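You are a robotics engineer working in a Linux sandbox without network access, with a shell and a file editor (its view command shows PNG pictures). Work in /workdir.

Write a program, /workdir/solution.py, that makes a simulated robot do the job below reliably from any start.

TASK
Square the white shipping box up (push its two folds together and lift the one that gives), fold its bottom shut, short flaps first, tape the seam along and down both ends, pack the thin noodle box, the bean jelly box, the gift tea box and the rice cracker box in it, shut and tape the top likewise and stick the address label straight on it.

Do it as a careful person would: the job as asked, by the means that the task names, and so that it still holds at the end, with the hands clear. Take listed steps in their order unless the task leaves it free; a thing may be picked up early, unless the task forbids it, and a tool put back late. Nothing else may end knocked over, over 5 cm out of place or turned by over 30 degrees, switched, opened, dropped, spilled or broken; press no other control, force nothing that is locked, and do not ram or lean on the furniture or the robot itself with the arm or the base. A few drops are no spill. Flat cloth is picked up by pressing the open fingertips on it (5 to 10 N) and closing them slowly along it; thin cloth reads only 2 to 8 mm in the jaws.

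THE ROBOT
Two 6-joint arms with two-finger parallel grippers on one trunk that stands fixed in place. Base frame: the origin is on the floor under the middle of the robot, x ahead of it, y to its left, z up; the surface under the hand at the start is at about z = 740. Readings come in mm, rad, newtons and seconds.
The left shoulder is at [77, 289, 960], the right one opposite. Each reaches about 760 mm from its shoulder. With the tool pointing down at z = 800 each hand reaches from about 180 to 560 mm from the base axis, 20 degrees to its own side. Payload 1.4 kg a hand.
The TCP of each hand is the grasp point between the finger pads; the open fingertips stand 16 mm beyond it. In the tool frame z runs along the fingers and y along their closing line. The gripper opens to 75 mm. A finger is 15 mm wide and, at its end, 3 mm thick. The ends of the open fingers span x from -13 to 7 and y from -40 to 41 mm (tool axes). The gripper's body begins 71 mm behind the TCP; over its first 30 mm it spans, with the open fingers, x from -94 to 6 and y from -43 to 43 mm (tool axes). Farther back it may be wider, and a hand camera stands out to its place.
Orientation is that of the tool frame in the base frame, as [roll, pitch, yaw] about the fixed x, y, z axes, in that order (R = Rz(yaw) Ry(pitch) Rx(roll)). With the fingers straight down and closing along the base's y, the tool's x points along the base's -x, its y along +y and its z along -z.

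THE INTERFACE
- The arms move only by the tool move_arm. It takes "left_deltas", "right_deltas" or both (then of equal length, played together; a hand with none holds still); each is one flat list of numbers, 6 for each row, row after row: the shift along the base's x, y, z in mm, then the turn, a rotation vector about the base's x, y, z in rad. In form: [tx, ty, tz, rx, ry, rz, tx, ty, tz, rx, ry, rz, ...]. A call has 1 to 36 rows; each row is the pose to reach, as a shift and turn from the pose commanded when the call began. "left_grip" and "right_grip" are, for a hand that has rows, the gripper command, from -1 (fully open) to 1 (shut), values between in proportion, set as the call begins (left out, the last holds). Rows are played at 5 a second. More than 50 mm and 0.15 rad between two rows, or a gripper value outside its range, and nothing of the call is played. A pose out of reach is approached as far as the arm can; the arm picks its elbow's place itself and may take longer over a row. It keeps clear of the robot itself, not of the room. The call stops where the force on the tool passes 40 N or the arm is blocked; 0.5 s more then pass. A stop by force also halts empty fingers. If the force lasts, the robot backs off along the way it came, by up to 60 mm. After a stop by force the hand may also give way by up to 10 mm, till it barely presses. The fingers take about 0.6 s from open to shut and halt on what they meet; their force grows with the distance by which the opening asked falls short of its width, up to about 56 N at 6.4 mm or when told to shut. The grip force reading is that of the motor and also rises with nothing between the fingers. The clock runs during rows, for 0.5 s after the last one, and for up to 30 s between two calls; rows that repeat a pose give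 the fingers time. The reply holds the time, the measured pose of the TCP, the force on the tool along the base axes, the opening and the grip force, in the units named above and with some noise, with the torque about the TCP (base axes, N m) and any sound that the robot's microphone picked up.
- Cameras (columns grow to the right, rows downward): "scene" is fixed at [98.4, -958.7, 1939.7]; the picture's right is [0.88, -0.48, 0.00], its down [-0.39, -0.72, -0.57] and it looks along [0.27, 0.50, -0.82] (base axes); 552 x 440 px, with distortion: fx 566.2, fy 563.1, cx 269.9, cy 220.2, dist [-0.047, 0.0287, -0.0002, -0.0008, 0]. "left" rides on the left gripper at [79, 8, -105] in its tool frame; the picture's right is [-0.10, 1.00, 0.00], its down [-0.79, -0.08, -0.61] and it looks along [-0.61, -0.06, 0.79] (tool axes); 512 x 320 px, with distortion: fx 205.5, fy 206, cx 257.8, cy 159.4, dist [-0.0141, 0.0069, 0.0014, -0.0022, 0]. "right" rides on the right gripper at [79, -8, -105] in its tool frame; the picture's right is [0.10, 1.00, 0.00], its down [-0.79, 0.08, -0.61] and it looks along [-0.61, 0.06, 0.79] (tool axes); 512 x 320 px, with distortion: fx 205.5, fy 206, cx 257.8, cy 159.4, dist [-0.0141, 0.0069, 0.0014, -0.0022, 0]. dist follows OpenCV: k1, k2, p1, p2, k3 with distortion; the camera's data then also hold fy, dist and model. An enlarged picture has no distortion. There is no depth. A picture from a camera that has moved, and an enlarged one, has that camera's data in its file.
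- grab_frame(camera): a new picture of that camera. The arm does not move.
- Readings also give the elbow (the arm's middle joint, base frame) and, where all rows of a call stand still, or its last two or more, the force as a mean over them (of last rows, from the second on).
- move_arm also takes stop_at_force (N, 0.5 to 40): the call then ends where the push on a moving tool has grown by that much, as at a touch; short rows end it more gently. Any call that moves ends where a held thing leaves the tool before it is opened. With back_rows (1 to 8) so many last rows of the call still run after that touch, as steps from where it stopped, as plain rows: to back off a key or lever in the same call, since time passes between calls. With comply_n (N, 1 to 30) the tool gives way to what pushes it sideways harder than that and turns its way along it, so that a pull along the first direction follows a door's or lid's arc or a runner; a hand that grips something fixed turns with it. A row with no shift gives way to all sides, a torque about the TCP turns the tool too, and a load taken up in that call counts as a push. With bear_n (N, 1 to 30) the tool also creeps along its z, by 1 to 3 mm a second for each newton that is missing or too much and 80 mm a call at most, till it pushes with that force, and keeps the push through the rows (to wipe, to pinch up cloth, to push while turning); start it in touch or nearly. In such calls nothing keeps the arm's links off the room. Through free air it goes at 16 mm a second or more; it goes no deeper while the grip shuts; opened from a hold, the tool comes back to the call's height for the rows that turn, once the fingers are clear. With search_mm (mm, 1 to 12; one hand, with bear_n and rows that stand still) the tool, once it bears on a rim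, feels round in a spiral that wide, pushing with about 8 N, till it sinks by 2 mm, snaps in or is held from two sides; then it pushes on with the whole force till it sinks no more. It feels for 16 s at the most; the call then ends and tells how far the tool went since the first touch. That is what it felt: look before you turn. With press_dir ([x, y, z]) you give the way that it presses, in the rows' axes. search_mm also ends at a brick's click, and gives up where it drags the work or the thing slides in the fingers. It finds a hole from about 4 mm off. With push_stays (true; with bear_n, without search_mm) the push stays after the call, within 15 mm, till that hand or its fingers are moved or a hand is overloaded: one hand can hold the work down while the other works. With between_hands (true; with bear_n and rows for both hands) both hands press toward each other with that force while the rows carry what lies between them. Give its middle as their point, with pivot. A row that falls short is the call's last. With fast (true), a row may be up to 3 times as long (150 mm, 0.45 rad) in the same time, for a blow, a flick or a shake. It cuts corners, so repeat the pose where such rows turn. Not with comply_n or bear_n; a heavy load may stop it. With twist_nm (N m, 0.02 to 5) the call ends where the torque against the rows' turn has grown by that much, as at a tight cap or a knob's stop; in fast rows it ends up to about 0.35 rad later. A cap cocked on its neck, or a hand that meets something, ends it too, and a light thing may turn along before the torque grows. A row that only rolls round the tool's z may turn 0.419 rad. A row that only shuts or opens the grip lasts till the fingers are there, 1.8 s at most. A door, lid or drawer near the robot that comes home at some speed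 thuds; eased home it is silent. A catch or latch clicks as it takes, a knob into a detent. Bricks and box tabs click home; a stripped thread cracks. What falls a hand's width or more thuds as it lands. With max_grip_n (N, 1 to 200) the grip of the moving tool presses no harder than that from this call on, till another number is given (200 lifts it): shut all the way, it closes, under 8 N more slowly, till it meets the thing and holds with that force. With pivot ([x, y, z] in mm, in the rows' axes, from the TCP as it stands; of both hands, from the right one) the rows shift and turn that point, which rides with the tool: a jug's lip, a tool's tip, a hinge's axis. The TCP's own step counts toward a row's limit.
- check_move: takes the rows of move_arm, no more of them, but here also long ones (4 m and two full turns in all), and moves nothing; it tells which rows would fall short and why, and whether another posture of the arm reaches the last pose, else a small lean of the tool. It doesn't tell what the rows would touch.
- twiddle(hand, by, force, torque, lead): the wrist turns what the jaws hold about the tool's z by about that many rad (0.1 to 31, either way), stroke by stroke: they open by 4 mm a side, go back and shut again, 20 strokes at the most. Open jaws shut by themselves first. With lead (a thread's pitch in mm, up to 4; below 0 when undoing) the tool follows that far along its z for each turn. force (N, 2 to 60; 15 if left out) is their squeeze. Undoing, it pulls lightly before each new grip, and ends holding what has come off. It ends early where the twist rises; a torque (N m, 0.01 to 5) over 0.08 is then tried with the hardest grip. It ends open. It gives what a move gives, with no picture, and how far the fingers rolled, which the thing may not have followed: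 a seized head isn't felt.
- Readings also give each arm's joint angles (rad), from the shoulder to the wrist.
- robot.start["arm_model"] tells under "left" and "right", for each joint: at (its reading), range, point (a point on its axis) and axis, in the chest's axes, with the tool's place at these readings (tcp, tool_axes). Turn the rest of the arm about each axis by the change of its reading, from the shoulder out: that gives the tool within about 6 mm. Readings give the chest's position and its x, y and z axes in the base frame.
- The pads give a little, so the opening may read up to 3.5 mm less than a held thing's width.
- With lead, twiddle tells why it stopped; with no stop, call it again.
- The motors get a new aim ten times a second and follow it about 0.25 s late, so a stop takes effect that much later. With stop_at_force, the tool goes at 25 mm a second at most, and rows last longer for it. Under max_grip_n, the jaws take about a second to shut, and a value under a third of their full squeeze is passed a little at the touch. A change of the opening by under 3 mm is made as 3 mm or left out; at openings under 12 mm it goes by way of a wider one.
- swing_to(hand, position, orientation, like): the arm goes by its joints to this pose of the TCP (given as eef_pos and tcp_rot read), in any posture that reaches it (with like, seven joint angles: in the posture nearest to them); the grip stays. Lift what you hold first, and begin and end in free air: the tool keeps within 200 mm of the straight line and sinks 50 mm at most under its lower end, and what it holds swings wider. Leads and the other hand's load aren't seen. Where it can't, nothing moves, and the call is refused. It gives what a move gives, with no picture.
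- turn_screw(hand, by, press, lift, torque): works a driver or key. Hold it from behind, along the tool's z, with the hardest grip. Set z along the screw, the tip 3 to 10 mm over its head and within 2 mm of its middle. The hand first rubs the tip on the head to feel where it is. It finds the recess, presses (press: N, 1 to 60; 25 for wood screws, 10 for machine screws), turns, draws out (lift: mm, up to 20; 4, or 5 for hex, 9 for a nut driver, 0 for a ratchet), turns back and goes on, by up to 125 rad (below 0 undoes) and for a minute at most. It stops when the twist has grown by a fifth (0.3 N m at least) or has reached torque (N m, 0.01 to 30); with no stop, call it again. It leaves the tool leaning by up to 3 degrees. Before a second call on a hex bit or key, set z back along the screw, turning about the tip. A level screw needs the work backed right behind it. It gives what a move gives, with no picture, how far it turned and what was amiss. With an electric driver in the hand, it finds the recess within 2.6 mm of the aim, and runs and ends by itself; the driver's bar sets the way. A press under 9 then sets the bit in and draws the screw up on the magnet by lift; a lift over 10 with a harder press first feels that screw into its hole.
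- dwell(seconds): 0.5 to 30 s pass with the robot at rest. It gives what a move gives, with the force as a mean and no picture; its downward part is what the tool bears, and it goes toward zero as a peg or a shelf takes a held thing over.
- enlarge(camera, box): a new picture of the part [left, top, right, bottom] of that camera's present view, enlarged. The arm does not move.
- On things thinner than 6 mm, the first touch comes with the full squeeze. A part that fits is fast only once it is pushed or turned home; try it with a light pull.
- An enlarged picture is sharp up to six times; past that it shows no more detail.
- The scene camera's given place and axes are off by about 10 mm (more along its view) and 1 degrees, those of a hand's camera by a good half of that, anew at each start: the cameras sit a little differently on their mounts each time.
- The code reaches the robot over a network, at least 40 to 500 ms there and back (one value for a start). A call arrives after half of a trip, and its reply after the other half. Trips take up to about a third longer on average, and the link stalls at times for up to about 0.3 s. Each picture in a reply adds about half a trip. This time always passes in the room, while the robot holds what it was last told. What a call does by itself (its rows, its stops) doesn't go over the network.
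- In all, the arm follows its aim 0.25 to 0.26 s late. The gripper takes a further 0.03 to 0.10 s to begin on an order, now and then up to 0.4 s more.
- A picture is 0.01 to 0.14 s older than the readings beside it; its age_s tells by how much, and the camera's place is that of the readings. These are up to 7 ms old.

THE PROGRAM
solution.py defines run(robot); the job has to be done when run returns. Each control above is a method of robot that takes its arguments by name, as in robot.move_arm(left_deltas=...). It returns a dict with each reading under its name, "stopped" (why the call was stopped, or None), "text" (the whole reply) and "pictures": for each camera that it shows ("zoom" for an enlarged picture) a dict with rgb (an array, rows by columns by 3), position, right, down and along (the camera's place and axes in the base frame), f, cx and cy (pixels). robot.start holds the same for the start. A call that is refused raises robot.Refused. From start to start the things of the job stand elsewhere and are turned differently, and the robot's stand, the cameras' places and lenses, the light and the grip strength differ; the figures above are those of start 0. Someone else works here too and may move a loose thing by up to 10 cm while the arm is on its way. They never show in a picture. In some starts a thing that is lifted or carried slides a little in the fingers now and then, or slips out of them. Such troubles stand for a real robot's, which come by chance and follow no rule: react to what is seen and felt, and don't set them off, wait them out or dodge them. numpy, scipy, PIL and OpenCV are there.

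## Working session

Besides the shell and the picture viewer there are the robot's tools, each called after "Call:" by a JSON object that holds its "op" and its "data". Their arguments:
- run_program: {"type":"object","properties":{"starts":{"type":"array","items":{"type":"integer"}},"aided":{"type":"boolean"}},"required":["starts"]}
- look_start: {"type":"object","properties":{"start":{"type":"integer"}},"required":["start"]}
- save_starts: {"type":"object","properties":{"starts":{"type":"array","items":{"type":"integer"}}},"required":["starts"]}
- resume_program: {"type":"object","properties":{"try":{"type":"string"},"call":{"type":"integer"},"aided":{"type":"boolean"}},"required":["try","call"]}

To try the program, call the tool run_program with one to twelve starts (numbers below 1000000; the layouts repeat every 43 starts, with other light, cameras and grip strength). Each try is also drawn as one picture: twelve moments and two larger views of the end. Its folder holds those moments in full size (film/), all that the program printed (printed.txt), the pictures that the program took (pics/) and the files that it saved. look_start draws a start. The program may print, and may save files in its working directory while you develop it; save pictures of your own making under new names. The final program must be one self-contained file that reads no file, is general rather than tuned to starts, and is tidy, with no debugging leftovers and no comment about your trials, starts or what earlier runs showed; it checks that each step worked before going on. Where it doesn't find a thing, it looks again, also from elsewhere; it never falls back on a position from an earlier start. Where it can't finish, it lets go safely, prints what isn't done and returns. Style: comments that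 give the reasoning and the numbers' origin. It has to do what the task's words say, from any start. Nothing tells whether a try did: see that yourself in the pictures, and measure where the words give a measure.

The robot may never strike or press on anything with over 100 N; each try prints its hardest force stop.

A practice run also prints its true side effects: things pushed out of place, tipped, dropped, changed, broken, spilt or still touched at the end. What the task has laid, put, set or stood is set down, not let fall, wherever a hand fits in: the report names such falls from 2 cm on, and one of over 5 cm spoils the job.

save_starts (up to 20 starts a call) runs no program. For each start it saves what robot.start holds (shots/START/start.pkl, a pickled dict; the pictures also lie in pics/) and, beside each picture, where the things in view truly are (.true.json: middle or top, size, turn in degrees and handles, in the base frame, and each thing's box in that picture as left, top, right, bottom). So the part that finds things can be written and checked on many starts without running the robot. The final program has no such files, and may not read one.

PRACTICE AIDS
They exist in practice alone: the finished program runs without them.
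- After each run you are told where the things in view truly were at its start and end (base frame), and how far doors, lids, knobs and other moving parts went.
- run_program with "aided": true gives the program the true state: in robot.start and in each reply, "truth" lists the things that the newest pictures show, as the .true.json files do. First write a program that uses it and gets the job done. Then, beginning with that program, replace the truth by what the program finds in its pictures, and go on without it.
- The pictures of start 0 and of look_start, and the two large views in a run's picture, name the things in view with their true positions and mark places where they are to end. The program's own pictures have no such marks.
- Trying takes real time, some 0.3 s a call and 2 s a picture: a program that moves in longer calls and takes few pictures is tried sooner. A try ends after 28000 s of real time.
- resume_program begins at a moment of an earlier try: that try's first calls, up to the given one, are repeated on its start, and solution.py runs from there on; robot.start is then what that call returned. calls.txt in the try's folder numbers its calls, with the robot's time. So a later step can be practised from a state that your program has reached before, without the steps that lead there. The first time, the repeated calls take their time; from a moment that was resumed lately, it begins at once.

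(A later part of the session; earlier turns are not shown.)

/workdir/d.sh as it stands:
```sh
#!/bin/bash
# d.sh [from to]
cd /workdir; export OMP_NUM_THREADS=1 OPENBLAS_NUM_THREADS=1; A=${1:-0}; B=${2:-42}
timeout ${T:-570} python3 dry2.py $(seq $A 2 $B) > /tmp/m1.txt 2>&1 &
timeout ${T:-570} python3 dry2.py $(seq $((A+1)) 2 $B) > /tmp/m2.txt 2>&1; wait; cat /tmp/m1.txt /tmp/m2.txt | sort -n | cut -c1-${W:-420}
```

View /workdir/runs/112_start337/film.png

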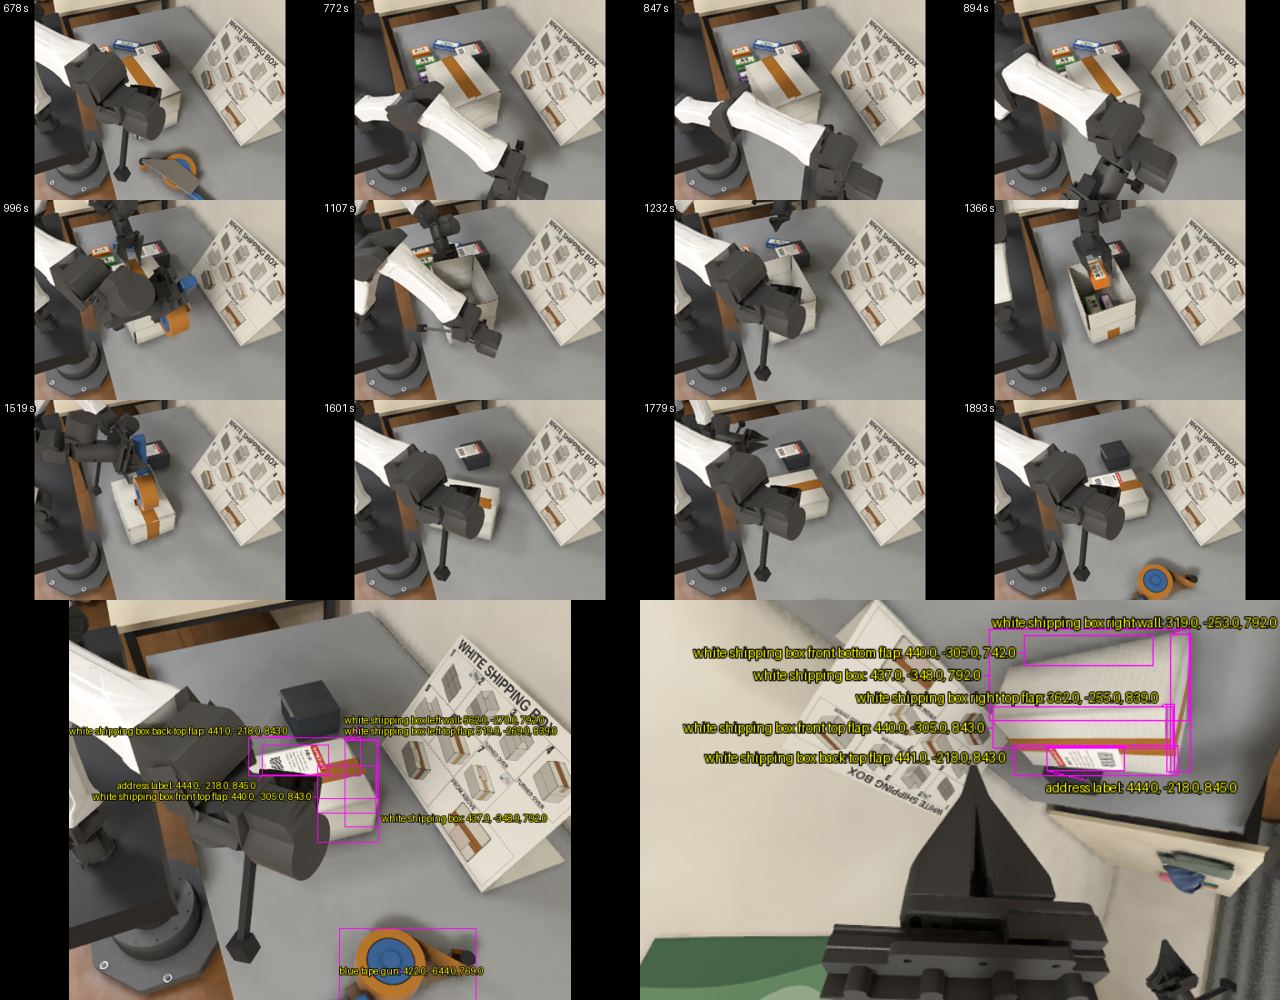

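```bash
cd /workdir && cp -r src src_112
timeout 560 ./d.sh 2>&1 | cut -c1-160 | tail -50; cat wrap.py
```

```text
0 ok 1224 [ 415. -245.  -90.] [ 291.8 -702.9    3. ] 2hn pn pj pt hc pc   (9s)
1 ok 1285 [ 415. -235.  -90.] [ 312.6 -690.     6. ] 2hn pn hj pj ht pt hc pc   (9s)
2 ok 1272 [ 415. -235.  -90.] [ 312.6 -689.9    6. ] 2hn pn hj pj ht pt hc pc   (10s)
3 ok 1245 [ 415. -235.  -90.] [ 312.5 -690.1    6. ] 2hn pn pj ht pt hc pc   (9s)
4 ok 1221 [ 426. -280.  -90.] [ 309.2 -744.2    3. ] 2hn pn hj pj pt pc   (10s)
5 ok 1305 [ 415. -255.  -90.] [ 297.8 -716.5    3. ] 2pj ht pt hc pc tn hn pn  let_go:395 l noodle -8; let_go:399 l noodle 1 (9s)
6 ok 1282 [ 415. -235.  -90.] [ 312.4 -689.9    6. ] 2hn pn hj pj ht pt hc pc   (9s)
7 ok 1221 [ 415. -275.  -90.] [ 303.5 -730.2    3. ] 2pj hn pn ht pt pc  carry_gun:257 r j3 0.0; lay_label:263 l ARM 59 (11s)
8 ok 1196 [ 415. -255.  -90.] [ 270.2 -714.3    0. ] 2pj hn pn pt pc   (11s)
9 ok 1258 [ 415. -265.  -90.] [ 297.7 -716.3    3. ] 2hn pn pj ht pt hc pc   (10s)
10 ok 1250 [ 415. -255.  -90.] [ 270.1 -714.2    0. ] 2hn pn pj ht pt hc pc   (9s)
11 ok 1229 [ 415. -275.  -90.] [ 248.5 -724.6   -3. ] 2hn pn pj pt hc pc  lay_label:263 l ARM 59 (9s)
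12 ok 1242 [ 415. -235.  -90.] [ 312.5 -690.     6. ] 2hn pn pj ht pt hc pc   (9s)
13 ok 1260 [ 415. -255.  -90.] [ 270.4 -714.2    0. ] 2hn pn hj pj pt hc pc   (10s)
14 ok 1249 [ 432. -265.  -90.] [ 332.2 -730.4    6. ] 2hn pn pj ht pt hc pc   (10s)
15 ok 1281 [ 415. -235.  -90.] [ 312.5 -690.2    6. ] 2hn pn hj pj ht pt hc pc   (9s)
16 ok 1286 [ 438. -235.  -90.] [ 319.  -703.7    6. ] 2hn pn hj pj ht pt hc pc   (9s)
17 ok 1247 [ 415. -235.  -90.] [ 312.5 -690.     6. ] 2pj hn pn ht pt hc pc   (10s)
18 ok 1279 [ 415. -235.  -90.] [ 312.5 -690.     6. ] 2hn pn hj pj ht pt hc pc   (9s)
19 ok 1324 [ 415. -235.  -90.] [ 312.6 -690.1    6. ] 2hn pn ht pt hc pc tj hj pj  let_go:395 l jelly -7.31; let_go:399 l jelly 2.77; let_go:400 l jelly 2.68 (1
20 ok 1246 [ 415. -245.  -90.] [ 291.6 -702.7    3. ] 2pj ht pt hc hn pn pc   (9s)
21 ok 1249 [ 432. -235.  -90.] [ 312.5 -690.1    6. ] 2pt hn pn hj pj hc pc   (14s)
22 ok 1254 [ 415. -235.  -90.] [ 312.6 -690.1    6. ] 2hn pn hj pj pt hc pc   (9s)
23 ok 1252 [ 415. -235.  -90.] [ 312.7 -690.1    6. ] 2hn pn hj pj pt hc pc   (11s)
24 ok 1234 [ 420. -275.  -90.] [ 248.4 -724.7   -3. ] 2hn pn pj pt hc pc   (12s)
25 ok 1246 [ 415. -235.  -90.] [ 312.3 -690.     6. ] 2hn pn pj ht pt hc pc   (9s)
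26 ok 1279 [ 415. -255.  -90.] [ 270.2 -714.3    0. ] 2222pj hn pn ht pt pc   (11s)
27 ok 1296 [ 420. -275.  -90.] [ 303.4 -730.1    3. ] 2hn pn pt hc pc dj 1hj pj   (10s)
28 ok 1273 [ 415. -235.  -90.] [ 312.6 -690.     6. ] 2hn pn ht hj pj pt hc pc   (9s)
29 ok 1280 [ 415. -235.  -90.] [ 312.3 -690.1    6. ] 2hn pn hj pj ht pt hc pc   (9s)
30 ok 1334 [ 453. -265.  -90.] [ 332.  -730.7    6. ] 2hj pj ht pt hc pc tn hn pn  let_go:395 l noodle -8; let_go:399 l noodle 2 (11s)
31 ok 1219 [ 415. -235.  -90.] [ 312.6 -690.1    6. ] 2pj hn pn pt hc pc   (10s)
32 ok 1263 [ 415. -280.  -90.] [ 257.1 -753.3   -3. ] Cj 2hn pn pj pt hc pc  lay_label:260 r ARM 60; lay_label:263 l ARM 56 (11s)
33 ok 1230 [ 415. -275.  -90.] [ 275.4 -728.4    0. ] 2hn pn pj ht pt pc  lay_label:263 l ARM 59 (10s)
34 ok 1322 [ 435. -235.  -90.] [ 319.  -703.6    6. ] 2hj pj ht pt hc pc tn hn pn  let_go:395 l noodle -17 (10s)
35 ok 1278 [ 430.8 -235.   -90. ] [ 312.5 -690.1    6. ] 2hn pn hj pj ht pt hc pc   (9s)
36 ok 1206 [ 415. -280.  -90.] [ 257.  -753.5   -3. ] 2pj hn pn pt pc  lay_label:260 r ARM 60; lay_label:263 l ARM 56 (11s)
37 ok 1250 [ 415. -235.  -90.] [ 312.5 -689.9    6. ] 2hj pj pt hn pn hc pc   (12s)
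38 ok 1292 [ 415. -235.  -90.] [ 312.3 -689.9    6. ] 2hn pn pj ht pt tc hc pc  let_go:395 l cracker -14; let_go:399 l cracker -1; let_go:400 l cracker 2 (9s)
39 ok 1296 [ 415. -235.  -90.] [ 312.6 -690.     6. ] 2pj ht pt hc pc tn hn pn  let_go:395 l noodle -21; let_go:399 l noodle 0; let_go:400 l noodle 3 (9s)
40 ok 1291 [ 453. -235.  -90.] [ 354.4 -715.4    9. ] Ct 12hn pn hj pj pc ht pt   (28s)
41 ok 1254 [ 415. -235.  -90.] [ 312.5 -689.9    6. ] 2hn pn hj pj pt hc pc   (9s)
42 ok 1257 [ 415. -275.  -90.] [ 248.6 -724.6   -3. ] 2hj hn pn pj pt hc pc  lay_label:263 l ARM 59 (12s)
import sys; sys.path.insert(0,'/workdir')
from dev2 import *
def run(robot): auto(robot)
```

```bash
cd /workdir && cp wrap.py solution.py; df -h . | tail -1; for r in 097 099 100 101 102 103 104 105 106; do echo -n "$r: "; ls -d runs/${r}_* 2>/dev/null | sed 's/.*start//' | sort -n | awk '{printf "%d ", $1%43}'; echo; done
```

```text
/dev/vda        252G   17G   65G  20% /
097: 20 21 22 24 25 28 29 5 18 23 26 30 
099: 28 
100: 31 32 33 34 35 36 37 38 39 40 41 42 
101: 
102: 32 36 40 
103: 32 36 40 32 36 40 
104: 36 40 32 36 40 0 1 3 4 6 11 14 
105: 32 
106: 32 
```

Call:
{"op": "run_program", "data": {"starts": [217,222,223,224,225,227,228,230,231,232,234,242], "aided": true}}

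```text
start 217: the program ran to its end; ended at 1525 s after 783 calls; force stops 0; side effects: none; picture: runs/113_start217/film.png
truly, at the start (base frame, mm): white shipping box middle [353.0, -236.0, 742.0], turned -79.0 degrees; thin noodle box middle [529.0, 124.0, 754.0], turned 3.0 degrees; white shipping box inside top [310.0, -244.0, 828.0], turned -79.0 degrees; bean jelly box middle [408.0, 23.0, 755.0], turned -171.0 degrees; gift tea box middle [516.0, 228.0, 760.0], turned 176.0 degrees; rice cracker box middle [364.0, 233.0, 760.0], turned -177.0 degrees; address label middle [554.0, 1.0, 815.0], turned -76.0 degrees; white shipping box left bottom flap middle [259.0, -218.0, 749.0], turned to 0.0 degrees (shut 90.0, open 0.0); white shipping box left wall middle [347.0, -202.0, 749.0], turned to 2.0 degrees (shut 90.0, open 0.0); white shipping box front bottom flap middle [261.0, -253.0, 742.0], turned to 0.0 degrees (shut 90.0, open 0.0); white shipping box left top flap middle [435.0, -185.0, 749.0], turned to 0.0 degrees (shut 90.0, open 0.0); white shipping box front top flap middle [446.0, -219.0, 742.0], turned to 0.0 degrees (shut 90.0, open 0.0); label feeder middle [579.0, 7.0, 777.0], turned -76.0 degrees; white shipping box back bottom flap middle [293.0, -420.0, 752.0], turned to 0.0 degrees (shut 90.0, open 0.0); white shipping box back wall middle [385.0, -403.0, 752.0], turned to 178.0 degrees (shut 90.0, open 0.0); white shipping box right bottom flap middle [303.0, -454.0, 745.0], turned to -0.0 degrees (shut 90.0, open 0.0)
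truly, at the end (base frame, mm): white shipping box middle [419.0, -318.0, 792.0], turned 176.0 degrees; address label middle [426.0, -191.0, 845.0], turned -94.0 degrees; blue tape gun middle [445.0, -625.0, 769.0], turned 4.0 degrees; white shipping box front top flap middle [421.0, -275.0, 843.0], turned to 90.1 degrees (shut 90.0, open 0.0); white shipping box right top flap middle [345.0, -226.0, 839.0], turned to 89.9 degrees (shut 90.0, open 0.0); white shipping box left top flap middle [502.0, -236.0, 839.0], turned to 89.9 degrees (shut 90.0, open 0.0); white shipping box front bottom flap middle [421.0, -275.0, 742.0], turned to 90.0 degrees (shut 90.0, open 0.0); white shipping box right wall middle [302.0, -224.0, 792.0], turned to 89.6 degrees (shut 90.0, open 0.0); white shipping box back top flap middle [425.0, -188.0, 843.0], turned to 90.1 degrees (shut 90.0, open 0.0); white shipping box left wall middle [545.0, -239.0, 792.0], turned to 89.6 degrees (shut 90.0, open 0.0)
truly, parts that move: white shipping box left bottom flap turns from 90 (shut) to 0 (open) degrees: 0 at the start, 0 to 104.6 on the way, 89.7 at the end; white shipping box left wall turns from 90 (shut) to 0 (open) degrees: 2 at the start, 2 to 135 on the way, 89.6 at the end; white shipping box front bottom flap turns from 90 (shut) to 0 (open) degrees: 0 at the start, -0.1 to 90.3 on the way, 90 at the end; white shipping box left top flap turns from 90 (shut) to 0 (open) degrees: 0 at the start, 0 to 103.8 on the way, 89.9 at the end; white shipping box front top flap turns from 90 (shut) to 0 (open) degrees: 0 at the start, -0.6 to 90.3 on the way, 90.1 at the end; white shipping box back bottom flap turns from 90 (shut) to 0 (open) degrees: 0 at the start, 0 to 90.3 on the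 way, 90 at the end; white shipping box back wall turns from 90 (shut) to 0 (open) degrees: 178 at the start, 45 to 178 on the way, 90.4 at the end; white shipping box right bottom flap turns from 90 (shut) to 0 (open) degrees: -0 at the start, -0 to 103.2 on the way, 89.7 at the end

start 222: the program ran to its end; ended at 1741 s after 829 calls; force stops 0; side effects: none; picture: runs/113_start222/film.png
truly, at the start (base frame, mm): white shipping box middle [457.0, -307.0, 742.0], turned -68.0 degrees; thin noodle box middle [522.0, 159.0, 754.0], turned -94.0 degrees; white shipping box inside top [416.0, -324.0, 828.0], turned -68.0 degrees; bean jelly box middle [450.0, -38.0, 755.0], turned 62.0 degrees; gift tea box middle [414.0, 150.0, 760.0], turned -7.0 degrees; rice cracker box middle [359.0, 34.0, 760.0], turned -89.0 degrees; address label middle [617.0, -22.0, 815.0], turned -90.0 degrees; white shipping box left bottom flap middle [361.0, -308.0, 749.0], turned to 0.0 degrees (shut 90.0, open 0.0); white shipping box front bottom flap middle [370.0, -342.0, 742.0], turned to 0.0 degrees (shut 90.0, open 0.0); white shipping box left wall middle [444.0, -275.0, 749.0], turned to 2.0 degrees (shut 90.0, open 0.0); white shipping box left top flap middle [528.0, -241.0, 749.0], turned to 0.0 degrees (shut 90.0, open 0.0); white shipping box back bottom flap middle [433.0, -500.0, 752.0], turned to 0.0 degrees (shut 90.0, open 0.0); white shipping box front top flap middle [544.0, -273.0, 742.0], turned to 0.0 degrees (shut 90.0, open 0.0); white shipping box back wall middle [520.0, -465.0, 752.0], turned to 178.0 degrees (shut 90.0, open 0.0); white shipping box back top flap middle [607.0, -430.0, 752.0], turned to 0.0 degrees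 (shut 90.0, open 0.0)
truly, at the end (base frame, mm): white shipping box middle [395.0, -360.0, 792.0], turned 174.0 degrees; address label middle [406.0, -234.0, 845.0], turned -97.0 degrees; white shipping box front top flap middle [400.0, -317.0, 843.0], turned to 90.1 degrees (shut 90.0, open 0.0); blue tape gun middle [501.0, -687.0, 769.0], turned 15.0 degrees; white shipping box right top flap middle [326.0, -265.0, 839.0], turned to 89.9 degrees (shut 90.0, open 0.0); white shipping box left top flap middle [482.0, -282.0, 839.0], turned to 89.9 degrees (shut 90.0, open 0.0); white shipping box front bottom flap middle [400.0, -317.0, 742.0], turned to 90.0 degrees (shut 90.0, open 0.0); white shipping box back top flap middle [408.0, -230.0, 843.0], turned to 90.2 degrees (shut 90.0, open 0.0); white shipping box right wall middle [283.0, -261.0, 792.0], turned to 89.5 degrees (shut 90.0, open 0.0); white shipping box left wall middle [525.0, -286.0, 792.0], turned to 89.5 degrees (shut 90.0, open 0.0)
truly, parts that move: white shipping box left bottom flap turns from 90 (shut) to 0 (open) degrees: 0 at the start, 0 to 107.2 on the way, 89.7 at the end; white shipping box front bottom flap turns from 90 (shut) to 0 (open) degrees: 0 at the start, -0.4 to 90.3 on the way, 90 at the end; white shipping box left wall turns from 90 (shut) to 0 (open) degrees: 2 at the start, 2 to 135 on the way, 89.5 at the end; white shipping box left top flap turns from 90 (shut) to 0 (open) degrees: 0 at the start, 0 to 102.7 on the way, 89.9 at the end; white shipping box back bottom flap turns from 90 (shut) to 0 (open) degrees: 0 at the start, 0 to 90.3 on the way, 90 at the end; white shipping box front top flap turns from 90 (shut) to 0 (open) degrees: 0 at the start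, -1.2 to 90.3 on the way, 90.1 at the end; white shipping box back wall turns from 90 (shut) to 0 (open) degrees: 178 at the start, 45 to 178 on the way, 90.5 at the end; white shipping box back top flap turns from 90 (shut) to 0 (open) degrees: 0 at the start, -0.2 to 90.3 on the way, 90.2 at the end

start 223: the program ran to its end; ended at 1330 s after 740 calls; force stops 0; side effects: none; picture: runs/113_start223/film.png
truly, at the start (base frame, mm): white shipping box middle [447.0, -252.0, 742.0], turned -108.0 degrees; thin noodle box middle [452.0, 276.0, 754.0], turned 167.0 degrees; white shipping box inside top [405.0, -238.0, 828.0], turned -108.0 degrees; bean jelly box middle [426.0, -40.0, 755.0], turned -8.0 degrees; gift tea box middle [378.0, 38.0, 760.0], turned -7.0 degrees; rice cracker box middle [370.0, 136.0, 760.0], turned -20.0 degrees; address label middle [562.0, 60.0, 815.0], turned -107.0 degrees; white shipping box left bottom flap middle [372.0, -191.0, 749.0], turned to 0.0 degrees (shut 90.0, open 0.0); white shipping box front bottom flap middle [358.0, -224.0, 742.0], turned to 0.0 degrees (shut 90.0, open 0.0); white shipping box left wall middle [458.0, -218.0, 749.0], turned to 2.0 degrees (shut 90.0, open 0.0); white shipping box back bottom flap middle [307.0, -385.0, 752.0], turned to 0.0 degrees (shut 90.0, open 0.0); white shipping box left top flap middle [544.0, -246.0, 749.0], turned to 0.0 degrees (shut 90.0, open 0.0); white shipping box back wall middle [396.0, -414.0, 752.0], turned to 178.0 degrees (shut 90.0, open 0.0); white shipping box front top flap middle [537.0, -280.0, 742.0], turned to 0.0 degrees (shut 90.0, open 0.0); white shipping box back top flap middle [485.0, -442.0, 752.0], turned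 to 0.0 degrees (shut 90.0, open 0.0); label feeder middle [586.0, 53.0, 777.0], turned -107.0 degrees
truly, at the end (base frame, mm): white shipping box middle [425.0, -338.0, 792.0], turned 175.0 degrees; address label middle [433.0, -210.0, 845.0], turned -94.0 degrees; white shipping box front top flap middle [428.0, -295.0, 843.0], turned to 90.1 degrees (shut 90.0, open 0.0); blue tape gun middle [537.0, -678.0, 769.0], turned 6.0 degrees; white shipping box right top flap middle [351.0, -243.0, 839.0], turned to 89.9 degrees (shut 90.0, open 0.0); white shipping box left top flap middle [508.0, -260.0, 839.0], turned to 89.9 degrees (shut 90.0, open 0.0); white shipping box right wall middle [308.0, -241.0, 792.0], turned to 87.9 degrees (shut 90.0, open 0.0); white shipping box front bottom flap middle [428.0, -295.0, 742.0], turned to 90.0 degrees (shut 90.0, open 0.0); white shipping box back top flap middle [430.0, -208.0, 843.0], turned to 90.2 degrees (shut 90.0, open 0.0); white shipping box left wall middle [551.0, -262.0, 792.0], turned to 87.9 degrees (shut 90.0, open 0.0)
truly, parts that move: white shipping box left bottom flap turns from 90 (shut) to 0 (open) degrees: 0 at the start, 0 to 104.3 on the way, 89.7 at the end; white shipping box front bottom flap turns from 90 (shut) to 0 (open) degrees: 0 at the start, -0.2 to 90.3 on the way, 90 at the end; white shipping box left wall turns from 90 (shut) to 0 (open) degrees: 2 at the start, 2 to 135 on the way, 87.9 at the end; white shipping box back bottom flap turns from 90 (shut) to 0 (open) degrees: 0 at the start, -0.8 to 90.3 on the way, 90 at the end; white shipping box left top flap turns from 90 (shut) to 0 (open) degrees: 0 at the start, 0 to 102.6 on the way, 89.9 at the end; white shipping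 box back wall turns from 90 (shut) to 0 (open) degrees: 178 at the start, 45 to 178 on the way, 92.1 at the end; white shipping box front top flap turns from 90 (shut) to 0 (open) degrees: 0 at the start, -0.6 to 90.3 on the way, 90.1 at the end; white shipping box back top flap turns from 90 (shut) to 0 (open) degrees: 0 at the start, -0.2 to 90.3 on the way, 90.2 at the end

start 224: the program ran to its end; ended at 1408 s after 765 calls; force stops 0; side effects: none; picture: runs/113_start224/film.png
truly, at the start (base frame, mm): white shipping box middle [409.0, -275.0, 742.0], turned -59.0 degrees; thin noodle box middle [551.0, 170.0, 754.0], turned -151.0 degrees; white shipping box inside top [370.0, -297.0, 828.0], turned -59.0 degrees; bean jelly box middle [376.0, -35.0, 755.0], turned -1.0 degrees; gift tea box middle [414.0, 69.0, 760.0], turned -98.0 degrees; rice cracker box middle [425.0, 187.0, 760.0], turned 93.0 degrees; address label middle [575.0, 29.0, 815.0], turned -121.0 degrees; white shipping box left bottom flap middle [313.0, -291.0, 749.0], turned to 0.0 degrees (shut 90.0, open 0.0); white shipping box left wall middle [391.0, -244.0, 749.0], turned to 2.0 degrees (shut 90.0, open 0.0); white shipping box front bottom flap middle [328.0, -323.0, 742.0], turned to 0.0 degrees (shut 90.0, open 0.0); white shipping box left top flap middle [468.0, -198.0, 749.0], turned to 0.0 degrees (shut 90.0, open 0.0); white shipping box front top flap middle [489.0, -226.0, 742.0], turned to 0.0 degrees (shut 90.0, open 0.0); white shipping box back bottom flap middle [415.0, -469.0, 752.0], turned to 0.0 degrees (shut 90.0, open 0.0); white shipping box back wall middle [496.0, -420.0, 752.0], turned to 178.0 degrees (shut 90.0, open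 0.0); white shipping box back top flap middle [576.0, -372.0, 752.0], turned to 0.0 degrees (shut 90.0, open 0.0); label feeder middle [597.0, 16.0, 777.0], turned -121.0 degrees
truly, at the end (base frame, mm): white shipping box middle [413.0, -352.0, 792.0], turned 175.0 degrees; address label middle [424.0, -223.0, 845.0], turned -95.0 degrees; white shipping box front top flap middle [417.0, -309.0, 843.0], turned to 90.1 degrees (shut 90.0, open 0.0); blue tape gun middle [531.0, -661.0, 769.0], turned -3.0 degrees; white shipping box right top flap middle [343.0, -258.0, 839.0], turned to 89.9 degrees (shut 90.0, open 0.0); white shipping box left top flap middle [499.0, -273.0, 839.0], turned to 89.9 degrees (shut 90.0, open 0.0); white shipping box front bottom flap middle [417.0, -309.0, 742.0], turned to 90.0 degrees (shut 90.0, open 0.0); white shipping box right wall middle [300.0, -254.0, 792.0], turned to 89.6 degrees (shut 90.0, open 0.0); white shipping box back top flap middle [424.0, -222.0, 843.0], turned to 90.1 degrees (shut 90.0, open 0.0); white shipping box left wall middle [542.0, -277.0, 792.0], turned to 89.6 degrees (shut 90.0, open 0.0)
truly, parts that move: white shipping box left bottom flap turns from 90 (shut) to 0 (open) degrees: 0 at the start, 0 to 104.2 on the way, 89.7 at the end; white shipping box left wall turns from 90 (shut) to 0 (open) degrees: 2 at the start, 2 to 135 on the way, 89.6 at the end; white shipping box front bottom flap turns from 90 (shut) to 0 (open) degrees: 0 at the start, 0 to 90.3 on the way, 90 at the end; white shipping box left top flap turns from 90 (shut) to 0 (open) degrees: 0 at the start, 0 to 103.9 on the way, 89.9 at the end; white shipping box front top flap turns from 90 (shut) to 0 (open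) degrees: 0 at the start, -1 to 90.3 on the way, 90.1 at the end; white shipping box back bottom flap turns from 90 (shut) to 0 (open) degrees: 0 at the start, 0 to 90.3 on the way, 90 at the end; white shipping box back wall turns from 90 (shut) to 0 (open) degrees: 178 at the start, 45 to 178 on the way, 90.4 at the end; white shipping box back top flap turns from 90 (shut) to 0 (open) degrees: 0 at the start, -0.3 to 90.3 on the way, 90.1 at the end

start 225: the program ran to its end; ended at 1548 s after 777 calls; force stops 0; side effects: none; picture: runs/113_start225/film.png
truly, at the start (base frame, mm): white shipping box middle [349.0, -160.0, 742.0], turned -60.0 degrees; thin noodle box middle [376.0, 233.0, 754.0], turned 94.0 degrees; white shipping box inside top [310.0, -182.0, 828.0], turned -60.0 degrees; bean jelly box middle [349.0, 37.0, 755.0], turned -176.0 degrees; gift tea box middle [253.0, 143.0, 760.0], turned -60.0 degrees; rice cracker box middle [259.0, 290.0, 760.0], turned -1.0 degrees; address label middle [513.0, 51.0, 815.0], turned -97.0 degrees; white shipping box left wall middle [331.0, -130.0, 749.0], turned to 2.0 degrees (shut 90.0, open 0.0); white shipping box left bottom flap middle [253.0, -174.0, 749.0], turned to 0.0 degrees (shut 90.0, open 0.0); white shipping box front bottom flap middle [267.0, -207.0, 742.0], turned to 0.0 degrees (shut 90.0, open 0.0); white shipping box left top flap middle [410.0, -85.0, 749.0], turned to 0.0 degrees (shut 90.0, open 0.0); white shipping box front top flap middle [430.0, -113.0, 742.0], turned to 0.0 degrees (shut 90.0, open 0.0); white shipping box back wall middle [433.0, -307.0, 752.0], turned to 178.0 degrees (shut 90.0, open 0.0); white shipping box back bottom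 flap middle [352.0, -354.0, 752.0], turned to 0.0 degrees (shut 90.0, open 0.0); white shipping box back top flap middle [515.0, -261.0, 752.0], turned to 0.0 degrees (shut 90.0, open 0.0); white shipping box right bottom flap middle [373.0, -383.0, 745.0], turned to -0.0 degrees (shut 90.0, open 0.0)
truly, at the end (base frame, mm): white shipping box middle [418.0, -338.0, 792.0], turned 175.0 degrees; address label middle [428.0, -208.0, 845.0], turned -93.0 degrees; blue tape gun middle [438.0, -632.0, 769.0], turned 21.0 degrees; white shipping box front top flap middle [421.0, -295.0, 843.0], turned to 90.1 degrees (shut 90.0, open 0.0); white shipping box right top flap middle [346.0, -245.0, 839.0], turned to 89.9 degrees (shut 90.0, open 0.0); white shipping box front bottom flap middle [421.0, -295.0, 742.0], turned to 90.0 degrees (shut 90.0, open 0.0); white shipping box right wall middle [303.0, -242.0, 792.0], turned to 89.2 degrees (shut 90.0, open 0.0); white shipping box back top flap middle [427.0, -208.0, 843.0], turned to 90.1 degrees (shut 90.0, open 0.0)
truly, parts that move: white shipping box left wall turns from 90 (shut) to 0 (open) degrees: 2 at the start, 2 to 135 on the way, 89.2 at the end; white shipping box left bottom flap turns from 90 (shut) to 0 (open) degrees: 0 at the start, 0 to 98.1 on the way, 89.7 at the end; white shipping box front bottom flap turns from 90 (shut) to 0 (open) degrees: 0 at the start, -0.1 to 90.3 on the way, 90 at the end; white shipping box left top flap turns from 90 (shut) to 0 (open) degrees: 0 at the start, 0 to 103.1 on the way, 89.9 at the end; white shipping box front top flap turns from 90 (shut) to 0 (open) degrees: 0 at the start, -0.9 to 90.3 on the way, 90.1 at the end; white shipping box back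 wall turns from 90 (shut) to 0 (open) degrees: 178 at the start, 45 to 178 on the way, 90.8 at the end; white shipping box back bottom flap turns from 90 (shut) to 0 (open) degrees: 0 at the start, -0.4 to 90.3 on the way, 90 at the end; white shipping box back top flap turns from 90 (shut) to 0 (open) degrees: 0 at the start, 0 to 90.3 on the way, 90.1 at the end

start 227: the program ran to its end; ended at 1466 s after 781 calls; force stops 0; side effects: none; picture: runs/113_start227/film.png
truly, at the start (base frame, mm): white shipping box middle [405.0, -116.0, 742.0], turned -90.0 degrees; thin noodle box middle [509.0, 268.0, 754.0], turned -21.0 degrees; white shipping box inside top [361.0, -117.0, 828.0], turned -90.0 degrees; bean jelly box middle [321.0, 53.0, 755.0], turned 8.0 degrees; gift tea box middle [362.0, 197.0, 760.0], turned 124.0 degrees; rice cracker box middle [297.0, 309.0, 760.0], turned -16.0 degrees; address label middle [497.0, 94.0, 815.0], turned -77.0 degrees; white shipping box left bottom flap middle [315.0, -82.0, 749.0], turned to 0.0 degrees (shut 90.0, open 0.0); white shipping box front bottom flap middle [311.0, -117.0, 742.0], turned to 0.0 degrees (shut 90.0, open 0.0); white shipping box left wall middle [405.0, -81.0, 749.0], turned to 2.0 degrees (shut 90.0, open 0.0); label feeder middle [523.0, 99.0, 777.0], turned -77.0 degrees; white shipping box back bottom flap middle [312.0, -287.0, 752.0], turned to 0.0 degrees (shut 90.0, open 0.0); white shipping box left top flap middle [495.0, -80.0, 749.0], turned to 0.0 degrees (shut 90.0, open 0.0); white shipping box right bottom flap middle [317.0, -322.0, 745.0], turned to -0.0 degrees (shut 90.0, open 0.0); white shipping box back wall middle [406.0, -286.0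, 752.0], turned to 178.0 degrees (shut 90.0, open 0.0); white shipping box front top flap middle [499.0, -116.0, 742.0], turned to 0.0 degrees (shut 90.0, open 0.0)
truly, at the end (base frame, mm): white shipping box middle [399.0, -325.0, 792.0], turned 174.0 degrees; address label middle [410.0, -196.0, 845.0], turned -95.0 degrees; blue tape gun middle [449.0, -536.0, 769.0], turned 8.0 degrees; white shipping box front top flap middle [404.0, -282.0, 843.0], turned to 90.1 degrees (shut 90.0, open 0.0); white shipping box right top flap middle [328.0, -228.0, 839.0], turned to 89.9 degrees (shut 90.0, open 0.0); white shipping box left top flap middle [484.0, -249.0, 839.0], turned to 89.9 degrees (shut 90.0, open 0.0); white shipping box front bottom flap middle [404.0, -282.0, 742.0], turned to 90.0 degrees (shut 90.0, open 0.0); white shipping box back top flap middle [407.0, -195.0, 843.0], turned to 90.2 degrees (shut 90.0, open 0.0); white shipping box right wall middle [285.0, -225.0, 792.0], turned to 87.8 degrees (shut 90.0, open 0.0); white shipping box left wall middle [527.0, -252.0, 792.0], turned to 87.8 degrees (shut 90.0, open 0.0)
truly, parts that move: white shipping box left bottom flap turns from 90 (shut) to 0 (open) degrees: 0 at the start, 0 to 104.1 on the way, 89.7 at the end; white shipping box front bottom flap turns from 90 (shut) to 0 (open) degrees: 0 at the start, -0.1 to 90.3 on the way, 90 at the end; white shipping box left wall turns from 90 (shut) to 0 (open) degrees: 2 at the start, 2 to 135 on the way, 87.8 at the end; white shipping box back bottom flap turns from 90 (shut) to 0 (open) degrees: 0 at the start, -1 to 90.3 on the way, 90 at the end; white shipping box left top flap turns from 90 (shut) to 0 (open) degrees: 0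 at the start, 0 to 102.8 on the way, 89.9 at the end; white shipping box right bottom flap turns from 90 (shut) to 0 (open) degrees: -0 at the start, -0 to 103.1 on the way, 89.7 at the end; white shipping box back wall turns from 90 (shut) to 0 (open) degrees: 178 at the start, 45 to 178 on the way, 92.2 at the end; white shipping box front top flap turns from 90 (shut) to 0 (open) degrees: 0 at the start, -1 to 90.3 on the way, 90.1 at the end

start 228: the program ran to its end; ended at 1511 s after 798 calls; force stops 0; side effects: none; picture: runs/113_start228/film.png
truly, at the start (base frame, mm): white shipping box middle [394.0, -205.0, 742.0], turned -109.0 degrees; thin noodle box middle [533.0, 170.0, 754.0], turned -4.0 degrees; white shipping box inside top [352.0, -191.0, 828.0], turned -109.0 degrees; bean jelly box middle [396.0, 6.0, 755.0], turned -1.0 degrees; gift tea box middle [306.0, 94.0, 760.0], turned -30.0 degrees; rice cracker box middle [291.0, 202.0, 760.0], turned -14.0 degrees; address label middle [527.0, 42.0, 815.0], turned -77.0 degrees; white shipping box left bottom flap middle [320.0, -143.0, 749.0], turned to 0.0 degrees (shut 90.0, open 0.0); white shipping box front bottom flap middle [305.0, -175.0, 742.0], turned to 0.0 degrees (shut 90.0, open 0.0); white shipping box left wall middle [405.0, -172.0, 749.0], turned to 2.0 degrees (shut 90.0, open 0.0); white shipping box back bottom flap middle [250.0, -335.0, 752.0], turned to 0.0 degrees (shut 90.0, open 0.0); white shipping box back wall middle [339.0, -366.0, 752.0], turned to 178.0 degrees (shut 90.0, open 0.0); white shipping box left top flap middle [490.0, -201.0, 749.0], turned to 0.0 degrees (shut 90.0, open 0.0); white shipping box front top flap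 middle [482.0, -236.0, 742.0], turned to 0.0 degrees (shut 90.0, open 0.0); white shipping box right bottom flap middle [242.0, -370.0, 745.0], turned to -0.0 degrees (shut 90.0, open 0.0); white shipping box right wall middle [327.0, -399.0, 745.0], turned to 2.0 degrees (shut 90.0, open 0.0)
truly, at the end (base frame, mm): white shipping box middle [427.0, -361.0, 792.0], turned 176.0 degrees; address label middle [435.0, -233.0, 845.0], turned -92.0 degrees; blue tape gun middle [432.0, -606.0, 769.0], turned -1.0 degrees; white shipping box front top flap middle [430.0, -318.0, 843.0], turned to 90.1 degrees (shut 90.0, open 0.0); white shipping box right top flap middle [352.0, -268.0, 839.0], turned to 89.9 degrees (shut 90.0, open 0.0); white shipping box left top flap middle [508.0, -281.0, 839.0], turned to 89.9 degrees (shut 90.0, open 0.0); white shipping box right wall middle [308.0, -266.0, 792.0], turned to 88.0 degrees (shut 90.0, open 0.0); white shipping box back top flap middle [430.0, -231.0, 843.0], turned to 90.1 degrees (shut 90.0, open 0.0); white shipping box front bottom flap middle [430.0, -318.0, 742.0], turned to 90.0 degrees (shut 90.0, open 0.0); white shipping box left wall middle [552.0, -283.0, 792.0], turned to 88.0 degrees (shut 90.0, open 0.0)
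truly, parts that move: white shipping box left bottom flap turns from 90 (shut) to 0 (open) degrees: 0 at the start, 0 to 104.9 on the way, 89.7 at the end; white shipping box front bottom flap turns from 90 (shut) to 0 (open) degrees: 0 at the start, -0.5 to 90.3 on the way, 90 at the end; white shipping box left wall turns from 90 (shut) to 0 (open) degrees: 2 at the start, 2 to 135 on the way, 88 at the end; white shipping box back bottom flap turns from 90 (shut) to 0 (open) degrees: 0 at the start, -0.9 to 90.3 on the way, 90 at the end; white shipping box back wall turns from 90 (shut) to 0 (open) degrees: 178 at the start, 45 to 178 on the way, 92 at the end; white shipping box left top flap turns from 90 (shut) to 0 (open) degrees: 0 at the start, 0 to 103.9 on the way, 89.9 at the end; white shipping box front top flap turns from 90 (shut) to 0 (open) degrees: 0 at the start, -0.9 to 90.3 on the way, 90.1 at the end; white shipping box right bottom flap turns from 90 (shut) to 0 (open) degrees: -0 at the start, -0 to 103 on the way, 89.7 at the end

start 230: the program ran to its end; ended at 1459 s after 798 calls; force stops 0; side effects: none; picture: runs/113_start230/film.png
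truly, at the start (base frame, mm): thin noodle box middle [613.0, 292.0, 754.0], turned -110.0 degrees; white shipping box inside top [323.0, -135.0, 828.0], turned -72.0 degrees; bean jelly box middle [473.0, 97.0, 755.0], turned 0.0 degrees; gift tea box middle [441.0, 201.0, 760.0], turned -29.0 degrees; rice cracker box middle [332.0, 335.0, 760.0], turned -109.0 degrees; address label middle [632.0, 54.0, 815.0], turned -66.0 degrees; white shipping box left bottom flap middle [270.0, -116.0, 749.0], turned to 0.0 degrees (shut 90.0, open 0.0); white shipping box left wall middle [355.0, -88.0, 749.0], turned to 2.0 degrees (shut 90.0, open 0.0); white shipping box front bottom flap middle [277.0, -150.0, 742.0], turned to 0.0 degrees (shut 90.0, open 0.0); white shipping box left top flap middle [441.0, -61.0, 749.0], turned to 0.0 degrees (shut 90.0, open 0.0); white shipping box front top flap middle [455.0, -93.0, 742.0], turned to 0.0 degrees (shut 90.0, open 0.0); white shipping box back wall middle [417.0, -284.0, 752.0], turned to 178.0 degrees (shut 90.0, open 0.0); white shipping box back bottom flap middle [328.0, -312.0, 752.0], turned to 0.0 degrees (shut 90.0, open 0.0); white shipping box back top flap middle [507.0, -255.0, 752.0], turned to 0.0 degrees (shut 90.0, open 0.0); white shipping box right bottom flap middle [342.0, -344.0, 745.0], turned to -0.0 degrees (shut 90.0, open 0.0); white shipping box right wall middle [428.0, -317.0, 745.0], turned to 2.0 degrees (shut 90.0, open 0.0)
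truly, at the end (base frame, mm): white shipping box middle [397.0, -326.0, 792.0], turned 174.0 degrees; address label middle [412.0, -197.0, 845.0], turned -95.0 degrees; blue tape gun middle [447.0, -501.0, 769.0], turned 2.0 degrees; white shipping box front top flap middle [402.0, -283.0, 843.0], turned to 90.1 degrees (shut 90.0, open 0.0); white shipping box right top flap middle [327.0, -231.0, 839.0], turned to 89.9 degrees (shut 90.0, open 0.0); white shipping box left top flap middle [483.0, -248.0, 839.0], turned to 89.9 degrees (shut 90.0, open 0.0); white shipping box front bottom flap middle [402.0, -283.0, 742.0], turned to 90.0 degrees (shut 90.0, open 0.0); white shipping box back top flap middle [409.0, -196.0, 843.0], turned to 90.2 degrees (shut 90.0, open 0.0); white shipping box right wall middle [284.0, -227.0, 792.0], turned to 89.2 degrees (shut 90.0, open 0.0)
truly, parts that move: white shipping box left bottom flap turns from 90 (shut) to 0 (open) degrees: 0 at the start, 0 to 106.2 on the way, 89.7 at the end; white shipping box left wall turns from 90 (shut) to 0 (open) degrees: 2 at the start, 2 to 135 on the way, 89.2 at the end; white shipping box front bottom flap turns from 90 (shut) to 0 (open) degrees: 0 at the start, -0.4 to 90.3 on the way, 90 at the end; white shipping box left top flap turns from 90 (shut) to 0 (open) degrees: 0 at the start, 0 to 102.8 on the way, 89.9 at the end; white shipping box front top flap turns from 90 (shut) to 0 (open) degrees: 0 at the start, -1 to 90.3 on the way, 90.1 at the end; white shipping box back wall turns from 90 (shut) to 0 (open) degrees: 178 at the start, 45 to 178 on the way, 90.8 at the end; white shipping box back bottom flap turns from 90 (shut) to 0 (open) degrees: 0 at the start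, 0 to 90.3 on the way, 90 at the end; white shipping box back top flap turns from 90 (shut) to 0 (open) degrees: 0 at the start, -0.1 to 90.3 on the way, 90.2 at the end

start 231: the program ran to its end; ended at 1616 s after 835 calls; force stops 0; side effects: none; picture: runs/113_start231/film.png
truly, at the start (base frame, mm): white shipping box middle [476.0, -47.0, 742.0], turned -89.0 degrees; thin noodle box middle [470.0, 366.0, 754.0], turned -1.0 degrees; white shipping box inside top [432.0, -48.0, 828.0], turned -89.0 degrees; bean jelly box middle [503.0, 143.0, 755.0], turned -2.0 degrees; gift tea box middle [548.0, 232.0, 760.0], turned 93.0 degrees; rice cracker box middle [623.0, 327.0, 760.0], turned -177.0 degrees; address label middle [651.0, 160.0, 815.0], turned -109.0 degrees; white shipping box front bottom flap middle [382.0, -49.0, 742.0], turned to 0.0 degrees (shut 90.0, open 0.0); white shipping box left bottom flap middle [385.0, -14.0, 749.0], turned to 0.0 degrees (shut 90.0, open 0.0); white shipping box back bottom flap middle [387.0, -219.0, 752.0], turned to 0.0 degrees (shut 90.0, open 0.0); white shipping box left wall middle [475.0, -12.0, 749.0], turned to 2.0 degrees (shut 90.0, open 0.0); white shipping box right bottom flap middle [391.0, -254.0, 745.0], turned to -0.0 degrees (shut 90.0, open 0.0); white shipping box back wall middle [480.0, -217.0, 752.0], turned to 178.0 degrees (shut 90.0, open 0.0); white shipping box right wall middle [481.0, -252.0, 745.0], turned to 2.0 degrees (shut 90.0, open 0.0); white shipping box left top flap middle [565.0, -9.0, 749.0], turned to 0.0 degrees (shut 90.0, open 0.0); white shipping box front top flap middle [570.0, -44.0, 742.0], turned to 0.0 degrees (shut 90.0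, open 0.0)
truly, at the end (base frame, mm): white shipping box middle [448.0, -313.0, 792.0], turned 179.0 degrees; address label middle [454.0, -184.0, 845.0], turned -91.0 degrees; blue tape gun middle [518.0, -543.0, 769.0], turned -4.0 degrees; white shipping box front top flap middle [449.0, -270.0, 843.0], turned to 90.1 degrees (shut 90.0, open 0.0); white shipping box right top flap middle [370.0, -224.0, 839.0], turned to 89.9 degrees (shut 90.0, open 0.0); white shipping box right wall middle [327.0, -223.0, 792.0], turned to 89.0 degrees (shut 90.0, open 0.0); white shipping box left top flap middle [528.0, -229.0, 839.0], turned to 89.9 degrees (shut 90.0, open 0.0); white shipping box back top flap middle [449.0, -183.0, 843.0], turned to 90.1 degrees (shut 90.0, open 0.0)
truly, parts that move: white shipping box front bottom flap turns from 90 (shut) to 0 (open) degrees: 0 at the start, 0 to 90.3 on the way, 90 at the end; white shipping box left bottom flap turns from 90 (shut) to 0 (open) degrees: 0 at the start, 0 to 100.7 on the way, 89.7 at the end; white shipping box back bottom flap turns from 90 (shut) to 0 (open) degrees: 0 at the start, -0.2 to 90.3 on the way, 90 at the end; white shipping box left wall turns from 90 (shut) to 0 (open) degrees: 2 at the start, 2 to 135 on the way, 89 at the end; white shipping box right bottom flap turns from 90 (shut) to 0 (open) degrees: -0 at the start, -0.6 to 105.7 on the way, 89.7 at the end; white shipping box back wall turns from 90 (shut) to 0 (open) degrees: 178 at the start, 45 to 178 on the way, 91 at the end; white shipping box right wall turns from 90 (shut) to 0 (open) degrees: 2 at the start, 2 to 135 on the way, 89 at the end; white shipping box left top flap turns from 90 (shut) to 0 (open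) degrees: 0 at the start, 0 to 104.2 on the way, 89.9 at the end

start 232: the program ran to its end; ended at 1412 s after 737 calls; force stops 0; side effects: none; picture: runs/113_start232/film.png
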